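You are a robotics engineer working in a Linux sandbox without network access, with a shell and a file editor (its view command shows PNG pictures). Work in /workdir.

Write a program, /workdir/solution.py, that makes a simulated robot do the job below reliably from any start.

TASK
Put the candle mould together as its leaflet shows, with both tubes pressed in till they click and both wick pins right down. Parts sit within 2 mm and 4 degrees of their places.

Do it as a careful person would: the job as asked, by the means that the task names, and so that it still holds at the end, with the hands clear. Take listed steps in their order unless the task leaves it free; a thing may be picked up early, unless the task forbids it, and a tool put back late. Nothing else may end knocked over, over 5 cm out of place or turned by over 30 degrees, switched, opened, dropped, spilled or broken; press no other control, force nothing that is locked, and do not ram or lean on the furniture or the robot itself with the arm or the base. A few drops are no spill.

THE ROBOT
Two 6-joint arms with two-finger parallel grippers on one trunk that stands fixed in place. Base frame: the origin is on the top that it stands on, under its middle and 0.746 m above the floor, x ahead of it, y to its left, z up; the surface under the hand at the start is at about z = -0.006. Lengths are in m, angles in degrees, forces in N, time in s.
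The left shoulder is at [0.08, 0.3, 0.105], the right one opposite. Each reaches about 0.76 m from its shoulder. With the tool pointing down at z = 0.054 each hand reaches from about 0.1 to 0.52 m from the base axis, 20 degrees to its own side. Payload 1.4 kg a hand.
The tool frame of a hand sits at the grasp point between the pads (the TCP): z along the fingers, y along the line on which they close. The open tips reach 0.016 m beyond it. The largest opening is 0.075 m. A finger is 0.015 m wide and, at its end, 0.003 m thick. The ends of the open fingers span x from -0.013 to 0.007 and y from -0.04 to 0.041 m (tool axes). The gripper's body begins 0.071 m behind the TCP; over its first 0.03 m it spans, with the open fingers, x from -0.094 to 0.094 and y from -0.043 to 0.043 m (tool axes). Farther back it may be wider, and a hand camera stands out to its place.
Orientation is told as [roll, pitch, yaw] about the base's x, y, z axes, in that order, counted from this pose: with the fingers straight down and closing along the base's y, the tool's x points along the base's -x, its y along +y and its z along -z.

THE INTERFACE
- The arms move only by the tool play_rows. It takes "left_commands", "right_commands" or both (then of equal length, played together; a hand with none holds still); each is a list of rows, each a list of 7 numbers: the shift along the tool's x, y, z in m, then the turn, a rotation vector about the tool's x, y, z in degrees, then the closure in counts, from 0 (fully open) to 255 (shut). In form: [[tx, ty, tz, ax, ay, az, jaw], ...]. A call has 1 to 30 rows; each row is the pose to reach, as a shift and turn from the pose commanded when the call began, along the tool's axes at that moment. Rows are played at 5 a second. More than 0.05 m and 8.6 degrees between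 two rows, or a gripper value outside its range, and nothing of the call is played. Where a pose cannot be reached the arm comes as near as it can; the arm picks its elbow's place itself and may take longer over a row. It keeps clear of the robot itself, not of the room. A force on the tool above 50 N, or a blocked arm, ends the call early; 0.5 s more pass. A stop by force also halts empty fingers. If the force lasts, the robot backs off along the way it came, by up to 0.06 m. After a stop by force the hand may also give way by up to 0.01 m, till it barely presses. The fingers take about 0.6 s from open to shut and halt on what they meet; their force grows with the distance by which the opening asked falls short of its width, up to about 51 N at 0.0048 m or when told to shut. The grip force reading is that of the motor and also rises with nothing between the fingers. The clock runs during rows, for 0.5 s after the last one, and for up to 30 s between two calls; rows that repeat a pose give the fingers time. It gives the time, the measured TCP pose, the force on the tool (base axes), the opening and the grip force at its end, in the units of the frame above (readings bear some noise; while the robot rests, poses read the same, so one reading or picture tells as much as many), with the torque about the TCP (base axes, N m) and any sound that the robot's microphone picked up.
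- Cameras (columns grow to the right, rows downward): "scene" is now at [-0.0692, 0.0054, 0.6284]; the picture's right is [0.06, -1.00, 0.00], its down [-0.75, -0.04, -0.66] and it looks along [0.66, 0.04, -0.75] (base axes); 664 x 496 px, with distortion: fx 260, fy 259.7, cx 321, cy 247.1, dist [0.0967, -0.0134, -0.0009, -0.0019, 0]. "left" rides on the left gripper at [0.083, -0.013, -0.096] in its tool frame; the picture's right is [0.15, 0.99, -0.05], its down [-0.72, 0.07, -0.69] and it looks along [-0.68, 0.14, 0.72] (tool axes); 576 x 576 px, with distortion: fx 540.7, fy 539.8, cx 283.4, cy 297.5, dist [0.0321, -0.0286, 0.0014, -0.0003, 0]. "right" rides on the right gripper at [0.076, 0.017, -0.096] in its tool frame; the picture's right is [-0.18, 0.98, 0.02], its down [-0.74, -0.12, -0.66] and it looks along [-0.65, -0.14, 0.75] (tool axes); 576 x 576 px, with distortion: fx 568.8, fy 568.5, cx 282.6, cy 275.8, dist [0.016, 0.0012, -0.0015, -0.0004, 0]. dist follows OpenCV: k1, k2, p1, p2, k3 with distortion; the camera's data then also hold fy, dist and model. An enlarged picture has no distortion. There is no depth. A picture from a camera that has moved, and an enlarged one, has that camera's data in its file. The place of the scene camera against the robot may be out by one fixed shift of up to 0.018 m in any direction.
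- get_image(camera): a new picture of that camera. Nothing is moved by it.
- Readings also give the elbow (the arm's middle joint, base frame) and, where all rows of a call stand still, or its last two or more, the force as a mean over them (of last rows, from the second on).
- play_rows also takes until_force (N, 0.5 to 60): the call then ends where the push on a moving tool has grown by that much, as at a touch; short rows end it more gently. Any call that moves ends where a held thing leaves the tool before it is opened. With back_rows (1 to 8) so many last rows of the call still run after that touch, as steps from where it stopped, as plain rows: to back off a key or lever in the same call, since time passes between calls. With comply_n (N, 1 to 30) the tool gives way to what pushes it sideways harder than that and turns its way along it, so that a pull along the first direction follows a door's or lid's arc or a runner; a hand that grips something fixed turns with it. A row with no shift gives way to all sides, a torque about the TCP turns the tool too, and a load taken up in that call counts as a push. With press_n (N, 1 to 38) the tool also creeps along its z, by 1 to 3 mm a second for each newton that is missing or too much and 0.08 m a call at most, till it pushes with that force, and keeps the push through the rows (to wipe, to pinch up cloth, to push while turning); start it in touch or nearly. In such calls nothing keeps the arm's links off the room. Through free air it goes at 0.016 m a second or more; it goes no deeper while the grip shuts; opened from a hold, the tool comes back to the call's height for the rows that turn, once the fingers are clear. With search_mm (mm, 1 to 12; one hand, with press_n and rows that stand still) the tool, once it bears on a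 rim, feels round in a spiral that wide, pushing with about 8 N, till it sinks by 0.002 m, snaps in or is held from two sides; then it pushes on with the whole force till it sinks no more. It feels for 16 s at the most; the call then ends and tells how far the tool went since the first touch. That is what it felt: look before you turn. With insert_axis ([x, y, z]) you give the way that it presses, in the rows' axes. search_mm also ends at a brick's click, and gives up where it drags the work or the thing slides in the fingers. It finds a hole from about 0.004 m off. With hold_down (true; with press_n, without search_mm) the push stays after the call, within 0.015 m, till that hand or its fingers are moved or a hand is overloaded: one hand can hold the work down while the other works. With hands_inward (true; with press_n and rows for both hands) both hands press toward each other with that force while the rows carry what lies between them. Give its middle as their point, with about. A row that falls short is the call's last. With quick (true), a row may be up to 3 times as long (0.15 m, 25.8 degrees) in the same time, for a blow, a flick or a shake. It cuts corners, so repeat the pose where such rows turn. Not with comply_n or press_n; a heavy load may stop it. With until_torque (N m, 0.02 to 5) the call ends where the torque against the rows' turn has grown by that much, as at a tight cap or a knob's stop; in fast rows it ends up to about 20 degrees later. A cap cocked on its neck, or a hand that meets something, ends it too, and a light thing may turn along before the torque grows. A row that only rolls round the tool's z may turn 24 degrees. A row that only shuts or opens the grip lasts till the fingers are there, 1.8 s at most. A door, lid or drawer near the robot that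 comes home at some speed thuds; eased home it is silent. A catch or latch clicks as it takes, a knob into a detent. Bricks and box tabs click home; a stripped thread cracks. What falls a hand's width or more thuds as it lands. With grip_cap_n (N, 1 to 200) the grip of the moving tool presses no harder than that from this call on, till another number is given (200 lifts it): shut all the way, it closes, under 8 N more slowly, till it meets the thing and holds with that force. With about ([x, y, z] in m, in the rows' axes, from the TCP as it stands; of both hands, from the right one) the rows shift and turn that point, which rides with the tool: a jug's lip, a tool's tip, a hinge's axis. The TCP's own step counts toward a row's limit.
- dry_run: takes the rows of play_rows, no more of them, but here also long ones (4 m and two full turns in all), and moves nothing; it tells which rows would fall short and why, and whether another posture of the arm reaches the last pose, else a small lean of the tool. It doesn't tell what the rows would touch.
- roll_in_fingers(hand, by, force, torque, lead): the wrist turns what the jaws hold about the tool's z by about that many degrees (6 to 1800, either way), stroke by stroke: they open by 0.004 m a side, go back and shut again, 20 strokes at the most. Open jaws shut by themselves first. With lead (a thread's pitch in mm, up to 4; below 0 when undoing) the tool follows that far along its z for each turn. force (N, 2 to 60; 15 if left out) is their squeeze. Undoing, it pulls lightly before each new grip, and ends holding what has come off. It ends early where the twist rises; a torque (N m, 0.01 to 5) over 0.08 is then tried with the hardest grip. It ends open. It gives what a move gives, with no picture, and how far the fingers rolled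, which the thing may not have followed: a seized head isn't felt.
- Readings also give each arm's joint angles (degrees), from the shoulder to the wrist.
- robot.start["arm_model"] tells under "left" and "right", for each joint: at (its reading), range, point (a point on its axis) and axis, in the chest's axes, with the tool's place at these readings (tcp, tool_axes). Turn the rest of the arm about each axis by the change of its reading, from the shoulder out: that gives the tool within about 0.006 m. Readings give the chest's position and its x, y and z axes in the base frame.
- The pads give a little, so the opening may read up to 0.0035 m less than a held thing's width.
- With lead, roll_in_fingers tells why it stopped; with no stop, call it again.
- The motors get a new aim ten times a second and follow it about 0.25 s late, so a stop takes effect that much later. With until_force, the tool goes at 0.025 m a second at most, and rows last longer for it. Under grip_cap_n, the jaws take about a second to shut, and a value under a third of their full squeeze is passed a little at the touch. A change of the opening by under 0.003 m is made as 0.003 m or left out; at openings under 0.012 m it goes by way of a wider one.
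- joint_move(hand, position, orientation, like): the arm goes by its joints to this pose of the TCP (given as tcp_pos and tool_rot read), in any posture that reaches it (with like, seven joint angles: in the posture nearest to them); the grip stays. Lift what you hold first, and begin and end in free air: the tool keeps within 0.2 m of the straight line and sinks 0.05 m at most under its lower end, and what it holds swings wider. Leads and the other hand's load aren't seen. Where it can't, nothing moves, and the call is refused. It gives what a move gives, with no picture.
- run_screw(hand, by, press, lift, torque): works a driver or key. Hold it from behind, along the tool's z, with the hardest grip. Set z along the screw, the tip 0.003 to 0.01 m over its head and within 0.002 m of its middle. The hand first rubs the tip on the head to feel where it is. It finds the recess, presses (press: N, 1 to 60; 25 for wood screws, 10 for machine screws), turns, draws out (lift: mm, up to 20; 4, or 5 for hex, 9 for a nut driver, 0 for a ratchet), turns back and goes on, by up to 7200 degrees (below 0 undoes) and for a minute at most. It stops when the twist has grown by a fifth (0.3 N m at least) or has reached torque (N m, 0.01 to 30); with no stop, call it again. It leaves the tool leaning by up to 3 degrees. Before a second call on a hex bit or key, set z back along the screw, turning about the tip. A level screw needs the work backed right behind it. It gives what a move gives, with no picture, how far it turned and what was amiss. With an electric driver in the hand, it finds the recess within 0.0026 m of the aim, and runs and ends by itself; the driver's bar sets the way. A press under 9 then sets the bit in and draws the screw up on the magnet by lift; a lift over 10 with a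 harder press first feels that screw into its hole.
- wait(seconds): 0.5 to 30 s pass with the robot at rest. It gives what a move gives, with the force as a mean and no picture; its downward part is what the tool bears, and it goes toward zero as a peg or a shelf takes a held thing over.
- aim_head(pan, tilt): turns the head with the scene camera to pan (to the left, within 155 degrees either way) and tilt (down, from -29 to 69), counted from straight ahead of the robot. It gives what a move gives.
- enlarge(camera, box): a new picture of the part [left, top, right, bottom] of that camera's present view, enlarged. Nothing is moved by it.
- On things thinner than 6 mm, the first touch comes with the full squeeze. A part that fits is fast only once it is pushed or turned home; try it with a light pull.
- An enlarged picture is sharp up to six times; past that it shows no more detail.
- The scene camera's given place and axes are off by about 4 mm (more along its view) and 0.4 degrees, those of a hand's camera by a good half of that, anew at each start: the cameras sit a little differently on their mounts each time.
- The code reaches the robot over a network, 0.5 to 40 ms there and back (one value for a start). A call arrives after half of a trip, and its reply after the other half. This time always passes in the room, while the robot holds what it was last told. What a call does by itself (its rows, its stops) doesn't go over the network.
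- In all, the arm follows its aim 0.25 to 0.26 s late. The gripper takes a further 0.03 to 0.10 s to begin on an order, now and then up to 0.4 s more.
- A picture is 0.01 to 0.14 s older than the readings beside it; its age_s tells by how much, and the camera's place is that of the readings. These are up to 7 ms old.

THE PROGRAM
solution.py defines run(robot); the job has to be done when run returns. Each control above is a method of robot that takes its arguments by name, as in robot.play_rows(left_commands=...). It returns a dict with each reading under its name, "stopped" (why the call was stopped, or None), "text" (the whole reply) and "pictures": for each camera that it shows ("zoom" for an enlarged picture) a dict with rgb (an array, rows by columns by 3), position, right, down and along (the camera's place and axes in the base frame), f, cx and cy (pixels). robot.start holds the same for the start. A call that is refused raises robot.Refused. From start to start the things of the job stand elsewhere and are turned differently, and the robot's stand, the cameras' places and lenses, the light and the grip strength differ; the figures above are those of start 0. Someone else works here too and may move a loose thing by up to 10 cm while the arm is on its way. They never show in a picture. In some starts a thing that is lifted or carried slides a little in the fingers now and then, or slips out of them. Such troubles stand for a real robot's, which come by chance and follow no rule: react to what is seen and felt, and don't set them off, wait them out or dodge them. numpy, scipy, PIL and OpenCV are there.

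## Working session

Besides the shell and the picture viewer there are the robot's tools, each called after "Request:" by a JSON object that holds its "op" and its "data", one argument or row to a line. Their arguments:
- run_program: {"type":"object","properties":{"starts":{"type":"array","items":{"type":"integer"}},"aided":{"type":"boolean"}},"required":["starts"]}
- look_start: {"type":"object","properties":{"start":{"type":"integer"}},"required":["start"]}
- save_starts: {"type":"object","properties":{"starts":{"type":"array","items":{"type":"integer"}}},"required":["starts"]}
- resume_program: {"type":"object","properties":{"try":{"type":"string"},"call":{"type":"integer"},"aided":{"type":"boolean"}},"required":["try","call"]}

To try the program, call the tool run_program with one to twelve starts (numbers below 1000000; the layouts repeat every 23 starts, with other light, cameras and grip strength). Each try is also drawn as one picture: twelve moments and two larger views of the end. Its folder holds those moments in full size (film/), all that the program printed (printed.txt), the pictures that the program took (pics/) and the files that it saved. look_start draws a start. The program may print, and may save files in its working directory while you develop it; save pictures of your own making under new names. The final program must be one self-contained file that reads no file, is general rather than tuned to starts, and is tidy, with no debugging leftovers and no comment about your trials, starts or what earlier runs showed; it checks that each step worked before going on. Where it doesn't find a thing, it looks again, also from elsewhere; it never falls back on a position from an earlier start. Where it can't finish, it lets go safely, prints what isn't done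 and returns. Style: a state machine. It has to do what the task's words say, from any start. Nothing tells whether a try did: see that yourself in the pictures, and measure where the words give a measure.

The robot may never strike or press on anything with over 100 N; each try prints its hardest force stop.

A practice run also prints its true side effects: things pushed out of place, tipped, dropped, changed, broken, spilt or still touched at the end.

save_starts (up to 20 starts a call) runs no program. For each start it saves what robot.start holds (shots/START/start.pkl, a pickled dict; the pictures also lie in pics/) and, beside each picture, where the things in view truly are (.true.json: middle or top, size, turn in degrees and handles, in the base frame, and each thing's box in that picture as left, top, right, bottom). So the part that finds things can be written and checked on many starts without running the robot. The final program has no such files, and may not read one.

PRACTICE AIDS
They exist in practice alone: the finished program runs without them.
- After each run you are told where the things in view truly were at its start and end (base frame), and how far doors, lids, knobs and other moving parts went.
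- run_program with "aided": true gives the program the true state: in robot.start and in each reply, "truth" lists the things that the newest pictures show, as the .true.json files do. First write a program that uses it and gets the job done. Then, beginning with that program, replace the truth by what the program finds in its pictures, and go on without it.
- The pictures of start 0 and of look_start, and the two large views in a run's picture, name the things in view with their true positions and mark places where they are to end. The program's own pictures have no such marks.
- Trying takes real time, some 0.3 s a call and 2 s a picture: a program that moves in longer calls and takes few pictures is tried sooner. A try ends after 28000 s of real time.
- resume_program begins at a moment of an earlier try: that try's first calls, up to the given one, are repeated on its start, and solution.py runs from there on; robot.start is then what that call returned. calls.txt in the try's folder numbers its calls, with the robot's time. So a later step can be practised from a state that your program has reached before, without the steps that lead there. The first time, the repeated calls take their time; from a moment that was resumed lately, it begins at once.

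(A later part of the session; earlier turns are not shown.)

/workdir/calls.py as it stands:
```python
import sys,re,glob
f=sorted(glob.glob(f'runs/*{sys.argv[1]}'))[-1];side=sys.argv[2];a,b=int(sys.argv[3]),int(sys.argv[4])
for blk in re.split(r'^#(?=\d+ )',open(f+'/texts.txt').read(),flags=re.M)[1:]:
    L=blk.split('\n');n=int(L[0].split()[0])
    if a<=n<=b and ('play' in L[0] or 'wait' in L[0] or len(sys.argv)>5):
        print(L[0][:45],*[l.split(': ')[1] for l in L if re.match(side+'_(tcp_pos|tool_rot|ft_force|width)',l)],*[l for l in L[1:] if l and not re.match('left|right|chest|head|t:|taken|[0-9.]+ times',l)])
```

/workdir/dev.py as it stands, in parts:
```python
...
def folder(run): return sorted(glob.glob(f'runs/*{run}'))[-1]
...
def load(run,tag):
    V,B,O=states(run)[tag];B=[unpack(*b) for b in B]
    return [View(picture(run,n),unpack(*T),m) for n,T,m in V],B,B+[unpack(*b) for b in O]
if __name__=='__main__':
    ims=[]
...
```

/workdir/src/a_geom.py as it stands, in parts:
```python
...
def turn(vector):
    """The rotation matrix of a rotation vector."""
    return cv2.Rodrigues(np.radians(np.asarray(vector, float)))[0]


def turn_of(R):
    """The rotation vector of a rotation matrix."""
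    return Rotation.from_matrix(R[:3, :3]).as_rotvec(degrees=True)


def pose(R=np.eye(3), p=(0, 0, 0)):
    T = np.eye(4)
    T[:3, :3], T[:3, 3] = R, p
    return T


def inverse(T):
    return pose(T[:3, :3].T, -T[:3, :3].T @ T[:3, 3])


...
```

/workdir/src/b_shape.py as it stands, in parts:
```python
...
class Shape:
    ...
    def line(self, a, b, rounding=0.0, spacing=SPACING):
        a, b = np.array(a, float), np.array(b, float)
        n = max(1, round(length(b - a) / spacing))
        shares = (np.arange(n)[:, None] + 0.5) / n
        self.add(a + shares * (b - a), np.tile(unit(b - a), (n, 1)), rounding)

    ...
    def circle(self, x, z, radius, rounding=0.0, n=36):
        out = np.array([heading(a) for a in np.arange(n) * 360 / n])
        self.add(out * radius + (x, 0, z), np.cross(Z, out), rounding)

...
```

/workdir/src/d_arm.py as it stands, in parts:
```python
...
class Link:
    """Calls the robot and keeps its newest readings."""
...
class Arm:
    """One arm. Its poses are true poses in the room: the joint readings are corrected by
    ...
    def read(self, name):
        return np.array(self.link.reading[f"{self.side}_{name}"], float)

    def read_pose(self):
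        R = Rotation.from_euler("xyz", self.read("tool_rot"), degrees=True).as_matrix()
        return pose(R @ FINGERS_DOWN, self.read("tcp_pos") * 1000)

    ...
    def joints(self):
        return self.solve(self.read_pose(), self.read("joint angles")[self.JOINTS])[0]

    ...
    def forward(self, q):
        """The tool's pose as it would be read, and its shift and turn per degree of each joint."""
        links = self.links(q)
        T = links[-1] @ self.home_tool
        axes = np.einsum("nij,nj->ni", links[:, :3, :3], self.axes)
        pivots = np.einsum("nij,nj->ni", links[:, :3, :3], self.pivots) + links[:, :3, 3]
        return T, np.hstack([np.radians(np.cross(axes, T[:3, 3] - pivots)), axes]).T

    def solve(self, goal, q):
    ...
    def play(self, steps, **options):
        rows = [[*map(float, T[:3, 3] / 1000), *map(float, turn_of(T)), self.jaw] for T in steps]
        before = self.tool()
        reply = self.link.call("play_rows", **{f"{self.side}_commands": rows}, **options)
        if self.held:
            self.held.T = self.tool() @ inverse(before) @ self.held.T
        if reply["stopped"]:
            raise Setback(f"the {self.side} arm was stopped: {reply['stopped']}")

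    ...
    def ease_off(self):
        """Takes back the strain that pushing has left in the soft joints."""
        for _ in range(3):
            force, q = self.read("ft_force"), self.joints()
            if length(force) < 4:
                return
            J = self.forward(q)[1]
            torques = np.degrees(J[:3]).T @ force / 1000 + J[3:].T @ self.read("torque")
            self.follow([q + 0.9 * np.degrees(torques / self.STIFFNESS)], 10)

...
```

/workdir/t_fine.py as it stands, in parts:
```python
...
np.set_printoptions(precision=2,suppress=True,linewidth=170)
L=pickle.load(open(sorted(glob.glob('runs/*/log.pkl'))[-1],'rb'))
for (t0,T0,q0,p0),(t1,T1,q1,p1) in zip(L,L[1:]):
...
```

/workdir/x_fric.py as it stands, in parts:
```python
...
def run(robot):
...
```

Request:
{"op": "run_program", "data": {
  "starts": [1,2,3]
}}

```text
start 1: the program ran to its end; ended at 330 s after 205 calls; force stops 0; side effects: none; picture: runs/015_start1/film.png
truly, at the start (base frame, m): candle mould foot middle [0.269, 0.12, 0.01], turned -115.0 degrees; copper pouring pan middle [0.418, 0.293, 0.008], turned -85.0 degrees; wooden wick bridge middle [0.295, -0.034, 0.006], turned -6.0 degrees; wick pin middle [0.403, 0.124, 0.066], turned -49.0 degrees; wick pin middle [0.438, 0.084, 0.066], turned -49.0 degrees; tin mould tube middle [0.329, 0.242, 0.039], turned -89.0 degrees; tin mould tube middle [0.331, 0.348, 0.039], turned -78.0 degrees; small wheel middle [0.399, -0.24, 0.035], turned -83.0 degrees; blue steel anchor middle [0.489, -0.227, 0.033], turned -83.0 degrees; clock back plate middle [0.4, -0.396, 0.051], turned -83.0 degrees; peg board middle [0.38, -0.192, 0.012], turned -83.0 degrees; great wheel middle [0.29, -0.203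, 0.035], turned -83.0 degrees; minute wheel middle [0.386, -0.141, 0.035], turned -83.0 degrees; escape wheel middle [0.477, -0.132, 0.035], turned -83.0 degrees; wick pin block middle [0.421, 0.106, 0.017], turned 41.0 degrees; clockwork leaflet middle [0.666, -0.364, 0.132], turned -83.0 degrees
truly, at the end (base frame, m): candle mould foot middle [0.269, 0.12, 0.01], turned -115.0 degrees; copper pouring pan middle [0.418, 0.293, 0.008], turned -85.0 degrees; wooden wick bridge middle [0.295, -0.034, 0.006], turned -6.0 degrees; wick pin middle [0.403, 0.124, 0.066], turned -49.0 degrees; wick pin middle [0.438, 0.084, 0.066], turned -49.0 degrees; tin mould tube middle [0.329, 0.242, 0.039], turned -89.0 degrees; tin mould tube middle [0.331, 0.348, 0.039], turned -78.0 degrees; wick pin block middle [0.421, 0.106, 0.017], turned 41.0 degrees; clock back plate middle [0.4, -0.396, 0.051], turned -83.0 degrees; small wheel middle [0.399, -0.24, 0.035], turned -83.0 degrees; great wheel middle [0.29, -0.203, 0.035], turned -83.0 degrees; clock dial middle [0.477, -0.568, 0.001], turned -113.0 degrees; candle mould leaflet middle [0.623, 0.108, 0.132], turned -83.0 degrees; peg board middle [0.38, -0.192, 0.012], turned -83.0 degrees; blue steel anchor middle [0.489, -0.227, 0.033], turned -83.0 degrees; minute wheel middle [0.386, -0.141, 0.035], turned -83.0 degrees

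start 2: the program ran to its end; ended at 328 s after 205 calls; force stops 0; side effects: none; picture: runs/015_start2/film.png
truly, at the start (base frame, m): candle mould foot middle [0.233, 0.084, 0.01], turned -103.0 degrees; copper pouring pan middle [0.431, 0.231, 0.008], turned -101.0 degrees; wooden wick bridge middle [0.298, -0.082, 0.006], turned -31.0 degrees; wick pin middle [0.377, 0.113, 0.065], turned -104.0 degrees; wick pin middle [0.367, 0.065, 0.065], turned -104.0 degrees; tin mould tube middle [0.246, 0.249, 0.039], turned -94.0 degrees; tin mould tube middle [0.294, 0.328, 0.039], turned -125.0 degrees; blue steel anchor middle [0.388, -0.289, 0.034], turned -95.0 degrees; escape wheel middle [0.396, -0.194, 0.036], turned -95.0 degrees; small wheel middle [0.298, -0.283, 0.036], turned -95.0 degrees; minute wheel middle [0.306, -0.184, 0.036], turned -95.0 degrees; peg board middle [0.289, -0.233, 0.012], turned -95.0 degrees; clockwork leaflet middle [0.535, -0.459, 0.133], turned -95.0 degrees; clock back plate middle [0.281, -0.437, 0.056], turned -93.0 degrees; wick pin block middle [0.373, 0.088, 0.017], turned -14.0 degrees; great wheel middle [0.2, -0.225, 0.036], turned -95.0 degrees
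truly, at the end (base frame, m): candle mould foot middle [0.233, 0.084, 0.01], turned -103.0 degrees; copper pouring pan middle [0.431, 0.231, 0.008], turned -101.0 degrees; wooden wick bridge middle [0.298, -0.082, 0.006], turned -31.0 degrees; wick pin middle [0.377, 0.113, 0.065], turned -104.0 degrees; wick pin middle [0.367, 0.065, 0.065], turned -104.0 degrees; tin mould tube middle [0.246, 0.249, 0.039], turned -94.0 degrees; tin mould tube middle [0.294, 0.328, 0.039], turned -125.0 degrees; wick pin block middle [0.373, 0.088, 0.017], turned -14.0 degrees; clock back plate middle [0.281, -0.437, 0.056], turned -93.0 degrees; small wheel middle [0.298, -0.283, 0.036], turned -95.0 degrees; clock dial middle [0.315, -0.624, 0.002], turned -48.0 degrees; blue steel anchor middle [0.388, -0.289, 0.034], turned -95.0 degrees; great wheel middle [0.2, -0.225, 0.036], turned -95.0 degrees; clockwork leaflet middle [0.535, -0.459, 0.133], turned -95.0 degrees; peg board middle [0.289, -0.233, 0.012], turned -95.0 degrees; minute wheel middle [0.306, -0.184, 0.036], turned -95.0 degrees

start 3: the program ran to its end; ended at 328 s after 205 calls; force stops 0; side effects: none; picture: runs/015_start3/film.png
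truly, at the start (base frame, m): candle mould foot middle [0.307, 0.062, 0.007], turned -86.0 degrees; copper pouring pan middle [0.438, 0.125, 0.006], turned -137.0 degrees; wooden wick bridge middle [0.251, -0.107, 0.004], turned -4.0 degrees; wick pin middle [0.439, -0.003, 0.058], turned -78.0 degrees; wick pin middle [0.445, -0.049, 0.058], turned -85.0 degrees; tin mould tube middle [0.198, 0.212, 0.034], turned -58.0 degrees; tin mould tube middle [0.314, 0.266, 0.034], turned -126.0 degrees; small wheel middle [0.368, -0.282, 0.03], turned -90.0 degrees; blue steel anchor middle [0.448, -0.28, 0.031], turned -90.0 degrees; peg board middle [0.356, -0.238, 0.009], turned -90.0 degrees; minute wheel middle [0.368, -0.194, 0.03], turned -90.0 degrees; escape wheel middle [0.449, -0.195, 0.03], turned -90.0 degrees; great wheel middle [0.276, -0.238, 0.03], turned -90.0 degrees; clock back plate middle [0.315, -0.45, 0.05], turned -85.0 degrees; clockwork leaflet middle [0.59, -0.477, 0.121], turned -93.0 degrees; wick pin block middle [0.443, -0.027, 0.014], turned 5.0 degrees
truly, at the end (base frame, m): candle mould foot middle [0.307, 0.062, 0.007], turned -86.0 degrees; copper pouring pan middle [0.438, 0.125, 0.006], turned -137.0 degrees; wooden wick bridge middle [0.251, -0.107, 0.004], turned -4.0 degrees; wick pin middle [0.439, -0.003, 0.058], turned -78.0 degrees; wick pin middle [0.445, -0.049, 0.058], turned -85.0 degrees; tin mould tube middle [0.198, 0.212, 0.034], turned -58.0 degrees; tin mould tube middle [0.314, 0.266, 0.034], turned -126.0 degrees; clock back plate middle [0.315, -0.45, 0.05], turned -85.0 degrees; small wheel middle [0.368, -0.282, 0.03], turned -90.0 degrees; great wheel middle [0.276, -0.238, 0.03], turned -90.0 degrees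; wick pin block middle [0.443, -0.027, 0.014], turned 5.0 degrees; peg board middle [0.356, -0.238, 0.009], turned -90.0 degrees; blue steel anchor middle [0.448, -0.28, 0.031], turned -90.0 degrees; clock dial middle [0.391, -0.672, 0.001], turned -56.0 degrees; minute wheel middle [0.368, -0.194, 0.03], turned -90.0 degrees; candle mould leaflet middle [0.621, 0.072, 0.121], turned -92.0 degrees
```

```bash
cd /workdir && cat > t_fric.py <<'E'
exec(open('dev.py').read().split('if __name__')[0])
def logs(run):
    f=open(folder(run)+'/log.pkl','rb');L=[]
    try:
        while 1:L.append(pickle.load(f))
    except EOFError:return L
class R0:pass
def arm_for(run,side='left'):
    r=R0();r.start=pickle.load(open('shots/%s/start.pkl'%run.split('start')[1],'rb'));return Arm(Link(r),side)
def series(run):
    a=arm_for(run);C=a.read_pose();D=[]
    for n,c,k,r in logs(run)[1:]:
        rows=k.get('left_commands')
        if rows:C=C@pose(turn(rows[-1][3:6]),np.multiply(rows[-1][:3],1000))
        a.link.reading=r;q=a.joints();J=a.forward(q)[1]
        tau=np.degrees(J[:3]).T@a.read('ft_force')/1000+J[3:].T@a.read('torque')
        D.append((n,len(rows or []),q,a.solve(C,q)[0],tau))
    return a,D
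if __name__=='__main__':
    import matplotlib;matplotlib.use('Agg');import matplotlib.pyplot as P
    f,A=P.subplots(6,1,figsize=(15,11));a,D=series(sys.argv[1])
    n,m,q,c,t=map(np.array,zip(*D))
    for j in range(6):
        A[j].plot(n,(c-q)[:,j],'.-',label='lead');A[j].plot(n,-np.degrees(t/a.STIFFNESS)[:,j],'.-',label='from torque');A[j].plot(n,(c-q+np.degrees(t/a.STIFFNESS))[:,j],'k');A[j].grid()
    A[0].legend();P.tight_layout();P.savefig('v/a.jpg',dpi=90)
E
python3 t_fric.py 015_start3
```

```text
Traceback (most recent call last):
  File "/workdir/t_fric.py", line 20, in <module>
    import matplotlib;matplotlib.use('Agg');import matplotlib.pyplot as P
    ^^^^^^^^^^^^^^^^^
ModuleNotFoundError: No module named 'matplotlib'
```

View /workdir/v/a.jpg

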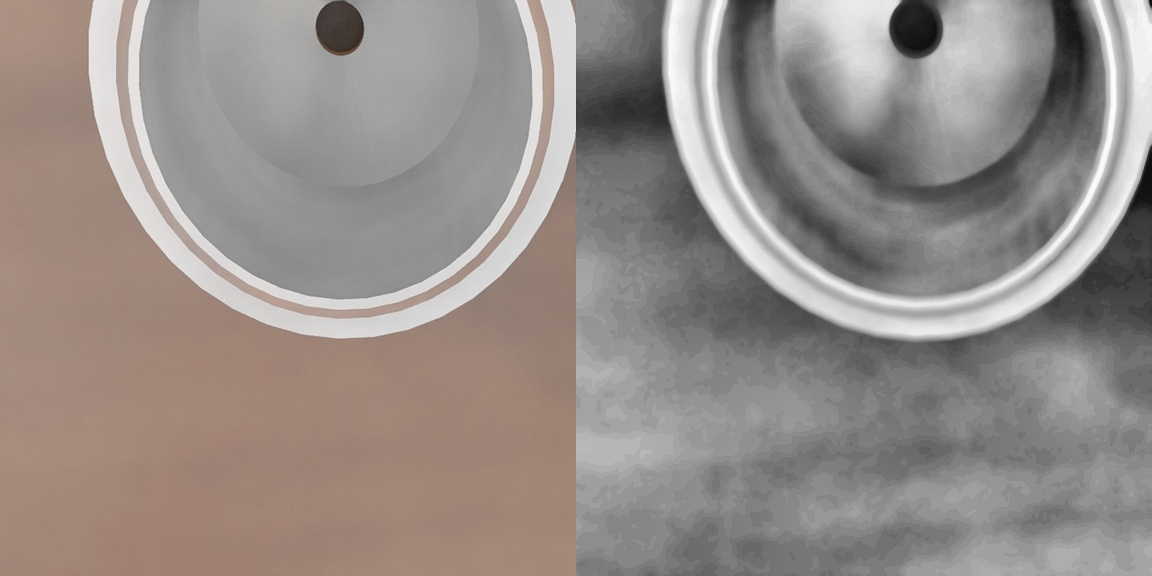

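```bash
cd /workdir && python3 - <<'E'
s=open('t_fric.py').read().split("if __name__=='__main__':")[0]
s+='''def plot(ys,W=1400,H=160):
    im=np.full((H,W,3),255,np.uint8);lo,hi=np.percentile(ys,(.5,99.5));Yp=lambda v:H-8-(np.asarray(v)-lo)/(hi-lo)*(H-16)
    for g in np.arange(np.ceil(lo),hi): cv2.line(im,(0,int(Yp(g))),(W,int(Yp(g))),(200,200,200));cv2.putText(im,'%d'%g,(0,int(Yp(g))+4),0,.4,0)
    for y,c in zip(ys,((255,0,0),(0,0,255),(0,0,0),(0,160,0))): cv2.polylines(im,[np.column_stack([np.linspace(20,W,len(y)),Yp(y)]).astype(np.int32)],False,c,1,16)
    im[-1]=0;return im
if __name__=='__main__':
    a,D=series(sys.argv[1]);n,m,q,c,t=map(np.array,zip(*D));e=-np.degrees(t/a.STIFFNESS)
    cv2.imwrite('v/a.jpg',np.vstack([plot([(c-q)[:,j],e[:,j],(c-q-e)[:,j]]) for j in range(6)]))
'''
open('t_fric.py','w').write(s)
E
python3 t_fric.py 015_start3
```

```text
(no output)
```

View /workdir/v/a.jpg

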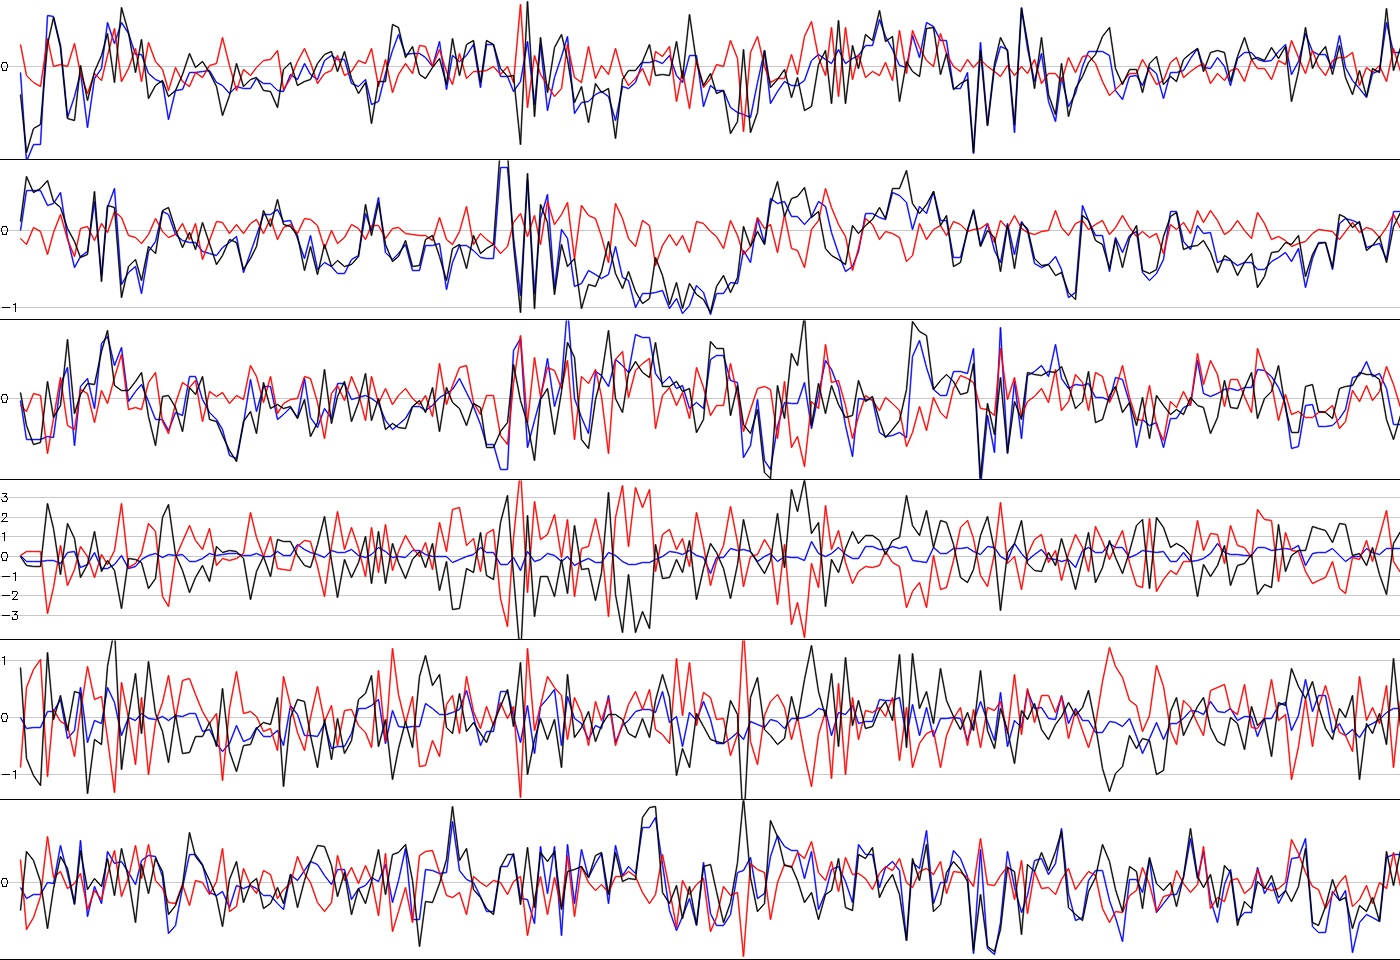

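```bash
cd /workdir && cat > t2.py <<'E'
exec(open('t_fric.py').read().split("if __name__=='__main__':")[0])
rows=[]
for run in('015_start1','015_start2','015_start3'):
    a,D=series(run);n,m,q,c,t=map(np.array,zip(*D));dem=c[1:]-q[:-1];dq=np.diff(q,axis=0);seg=np.digitize(n[1:],(70,138));ims=[]
    for j in range(6):
        im=np.full((250,250,3),255,np.uint8);S=125/1.6
        for g in np.arange(-1.5,1.6,.5): v=int(125+g*S);im[v]=im[:,v]=200 if g else 100
        for x,y,s in zip(dem[:,j],dq[:,j],seg):
            lead=x-y
            cv2.circle(im,(int(125+np.clip(x,-1.5,1.5)*S),int(125-lead*S*1.5)),2,((255,0,0),(0,0,255),(0,160,0))[s],-1)
        im[0]=im[:,0]=0;ims.append(im)
    rows.append(np.hstack(ims))
cv2.imwrite('v/a.jpg',np.vstack(rows))
E
python3 t2.py
```

```text
(no output)
```

View /workdir/v/a.jpg

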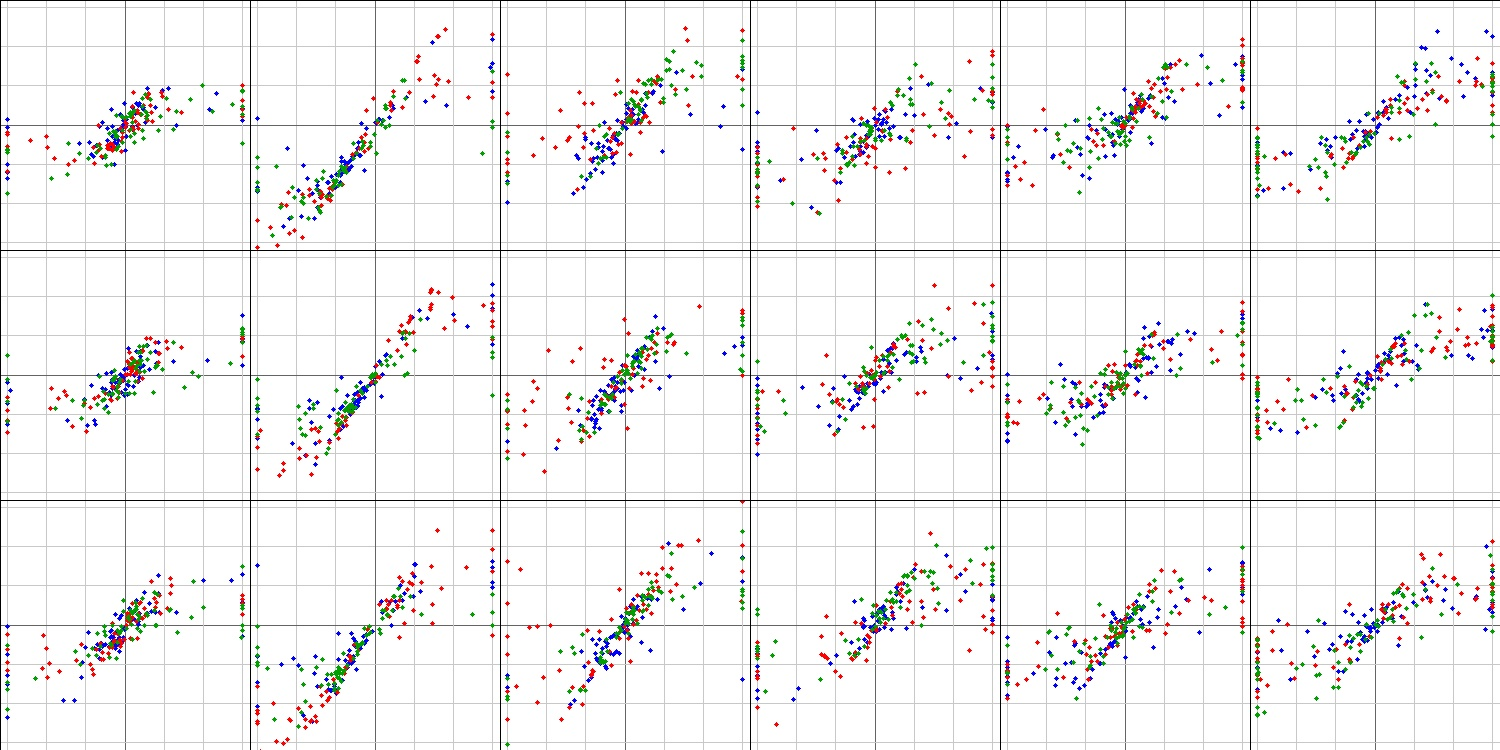

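```bash
cd /workdir && cat > t2.py <<'E'
exec(open('t_fric.py').read().split("if __name__=='__main__':")[0])
rows=[]
for run in('015_start1','015_start2','015_start3'):
    a,D=series(run);n,m,q,c,t=map(np.array,zip(*D))
    qr=np.array([r['left_joint angles'] for _,_,_,r in logs(run)[1:]])[:,a.JOINTS]
    print((q-qr).mean(0),(q-qr).std(0),np.diff(q-qr,axis=0).std(0)/1.41)
    P=np.array([inverse(a.forward(x)[0])@a.forward(y)[0] for x,y in zip(q,qr)]);print(P[:,:3,3].std(0),np.std([turn_of(T) for T in P],0))
    if run[-1]=='1':
        for i in range(30,42):print(m[i],qr[i],np.round(c[i]-qr[i],2))
    q=qr
    dem=c[1:]-q[:-1];dq=np.diff(q,axis=0);seg=np.digitize(n[1:],(70,138));ims=[]
    for j in range(6):
        im=np.full((250,250,3),255,np.uint8);S=125/1.6
        for g in np.arange(-1.5,1.6,.5): v=int(125+g*S);im[v]=im[:,v]=200 if g else 100
        for x,y,s in zip(dem[:,j],dq[:,j],seg):
            lead=x-y
            cv2.circle(im,(int(125+np.clip(x,-1.5,1.5)*S),int(125-lead*S*1.5)),2,((255,0,0),(0,0,255),(0,160,0))[s],-1)
        im[0]=im[:,0]=0;ims.append(im)
    rows.append(np.hstack(ims))
cv2.imwrite('v/a.jpg',np.vstack(rows[:2]))
E
python3 t2.py
```

```text
[-0.   -0.01  0.01  0.01  0.   -0.01] [0.04 0.04 0.07 0.06 0.05 0.05] [0.03 0.04 0.06 0.06 0.04 0.04]
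[0.22 0.22 0.24] [0.04 0.06 0.05]
4 [47.5  0.1 89.5 66.8 83.7 -1.8] [-0.07 -0.33 -0.19  0.07 -0.18 -0.05]
4 [47.5  0.2 89.2 66.9 83.3 -2.4] [ 0.01 -0.38 -0.18 -0.03 -0.06 -0.13]
3 [47.5  0.1 89.2 66.9 83.5 -2.4] [ 0.01 -0.24 -0.2  -0.11  0.07  0.14]
2 [47.5 -0.1 89.3 66.8 82.8 -2.3] [-0.1  -0.47  0.02 -0.02 -0.26  0.1 ]
6 [47.6 -0.5 89.5 66.8 82.8 -2.2] [-0.13 -0.57  0.44 -0.02 -0.26 -0.  ]
1 [47.8 -0.8 89.6 66.8 82.7 -2.7] [-0.33 -0.45  0.34  0.07 -0.43 -0.34]
4 [47.5 -0.9 90.8 66.6 81.7 -3.1] [-0.03 -0.01  0.03 -0.04 -0.01 -0.17]
0 [47.5 -0.9 90.8 66.6 81.7 -3.1] [-0.03 -0.01  0.03 -0.04 -0.01 -0.17]
4 [47.6 -0.8 90.7 67.7 81.6 -4.1] [-0.09  0.06 -0.19  0.38 -0.13 -0.23]
3 [47.5 -0.9 90.7 68.2 81.1 -4.3] [-0.12 -0.02 -0.19 -0.12 -0.05 -0.03]
2 [47.4 -0.8 90.7 68.2 81.5 -4.2] [-0.29  0.   -0.2  -0.12  0.19 -0.13]
6 [47.2 -0.9 90.7 68.5 81.5 -4.4] [-0.05 -0.29 -0.2   0.46  0.19  0.07]
[-0.03 -0.02  0.02 -0.01 -0.02 -0.02] [0.04 0.05 0.07 0.06 0.05 0.05] [0.04 0.04 0.06 0.05 0.04 0.04]
[0.24 0.22 0.24] [0.04 0.06 0.05]
[-0.03  0.03 -0.05  0.01 -0.01 -0.02] [0.04 0.05 0.07 0.06 0.04 0.04] [0.04 0.05 0.06 0.05 0.04 0.04]
[0.22 0.21 0.23] [0.04 0.06 0.05]
```

View /workdir/v/a.jpg

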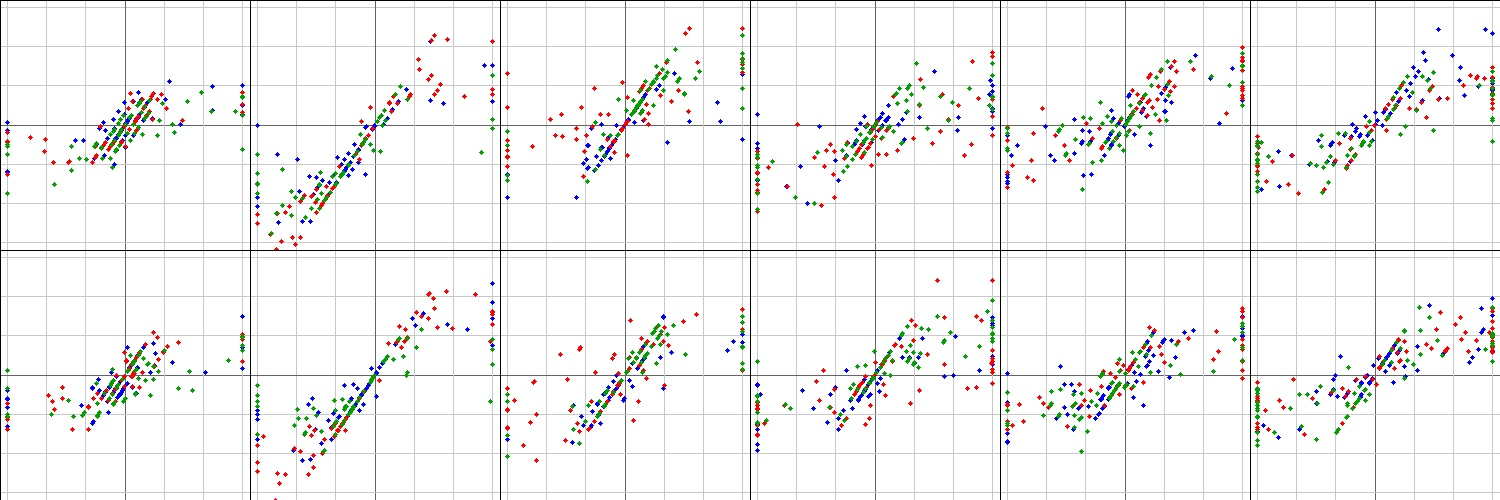

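```bash
cd /workdir && for s in 0 1 2 3; do python3 calls.py 014_start$s left 55 150 | grep -B1 -A2 press_n | sed "s/play_rows//; s/'insert_axis': \[//; s/'press_n'://" | grep -v '^--'; grep gripped runs/014_start$s/trace.txt | head -2| tr '\n' ' '; echo; done
```

```text
69  {} [0.3025, 0.0433, 0.0805] [-1.5, 3.2, -38.6] [-0.7, 0.9, -1.0] 0.0371
73  { 24,  [0.3019, 0.0436, 0.0745] [-1.7, 0.6, -38.6] [1.5, -1.7, 20.9] 0.0371 heard: snap
77  {} [0.3022, 0.0437, 0.0759] [-2.0, -0.3, -38.4] [2.1, -1.1, 3.6] 0.0371
78  {} [0.3027, 0.0435, 0.0761] [-2.1, -0.4, -38.3] [2.4, 0.4, 2.0] 0.0371
116  {} [0.3002, 0.107, 0.0777] [3.5, 1.6, 51.4] [-0.3, 0.0, 0.6] 0.0367
120  { 24, 'insert_axis':  [0.2986, 0.1069, 0.0748] [1.3, 2.3, 51.4] [-0.5, 3.6, 22.2] 0.0367
124  { 31, 'insert_axis':  [0.2962, 0.1073, 0.0688] [1.4, 2.7, 51.5] [0.6, 4.4, 30.1] 0.0367 heard: snap
128  {} [0.2975, 0.1064, 0.0746] [-0.1, 3.2, 51.8] [3.3, -2.2, 8.1] 0.0367
129  {} [0.2977, 0.1061, 0.075] [-0.2, 3.2, 52.3] [0.6, 0.6, -1.8] 0.0367
  49   78    gripped 37.10 39.09 50.6   99  138    gripped 36.70 39.09 51.1 
71  {} [0.2533, 0.0835, 0.0911] [-1.1, 3.0, -26.2] [-0.8, 1.2, -0.9] 0.0414
75  { 24,  [0.2517, 0.0852, 0.0836] [-1.5, 1.7, -26.1] [2.2, 0.8, 19.4] 0.041 heard: snap
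79  {} [0.2521, 0.0853, 0.0847] [-1.6, 1.5, -26.0] [0.7, -0.3, 3.1] 0.041
80  {} [0.2552, 0.0818, 0.0811] [-2.0, 0.3, -26.0] [1.4, -0.2, 0.8] 0.0562
129  {} [0.2842, 0.151, 0.0892] [0.9, 3.3, 34.3] [-1.1, 1.1, 0.3] 0.0414
133  { 24, 'insert_axis':  [0.2829, 0.1511, 0.0827] [-0.7, 3.5, 34.1] [1.5, 4.8, 21.0] 0.041 heard: snap
137  {} [0.2832, 0.1519, 0.0839] [-1.0, 3.6, 34.2] [1.6, -1.2, 4.5] 0.041
138  {} [0.2828, 0.1509, 0.0842] [-1.2, 3.6, 34.1] [1.3, 0.0, 1.5] 0.041
  51   81    gripped 41.40 44.18 58.0  117  157    gripped 41.40 44.18 58.1 
66  {} [0.2219, 0.0472, 0.0877] [0.6, 1.6, -28.5] [-0.7, 0.4, -1.2] 0.0409
70  { 24,  [0.2194, 0.0482, 0.081] [-0.3, 0.7, -28.7] [1.3, 0.9, 19.9] 0.0403
74  { 24,  [0.2203, 0.0488, 0.0494] [-0.2, 1.7, -28.7] [1.9, 5.1, 15.2] 0.0364 heard: snap
81  {} [0.2209, 0.0505, 0.051] [-0.3, 1.7, -28.6] [1.1, -1.5, 4.2] 0.0364
82  {} [0.2211, 0.0498, 0.0513] [-0.4, 1.6, -28.5] [0.7, 0.0, 0.8] 0.0364
  49   85    gripped 41.30 43.12 54.3 
82  {} [0.3086, 0.0916, 0.0749] [-0.8, 1.6, -28.2] [-0.6, 0.8, 0.2] 0.0377
86  { 24,  [0.3076, 0.092, 0.0713] [-1.1, 0.3, -28.3] [2.0, -2.0, 21.4] 0.0377 heard: snap
90  {} [0.3084, 0.0927, 0.0729] [-0.9, -0.6, -28.2] [0.1, -1.5, 3.5] 0.0375
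91  {} [0.313, 0.09, 0.0716] [-0.8, -1.9, -28.3] [0.6, -0.1, 0.0] 0.0555
131  {} [0.3126, 0.0251, 0.0774] [0.1, 1.4, -41.9] [-2.0, 2.3, -1.2] 0.0375
135  { 24, 'insert_axis':  [0.3124, 0.0258, 0.0734] [-0.2, -1.1, -41.9] [0.7, -1.2, 19.0] 0.0372 heard: snap
139  {} [0.3115, 0.0246, 0.0752] [-0.5, -2.2, -42.0] [1.5, -1.4, 5.1] 0.0372
140  {} [0.3129, 0.0255, 0.0756] [-0.5, -2.4, -41.7] [2.0, -1.2, 1.3] 0.0372
  50   85    gripped 37.70 39.77 50.1  115  160    gripped 37.50 39.77 49.8 
```

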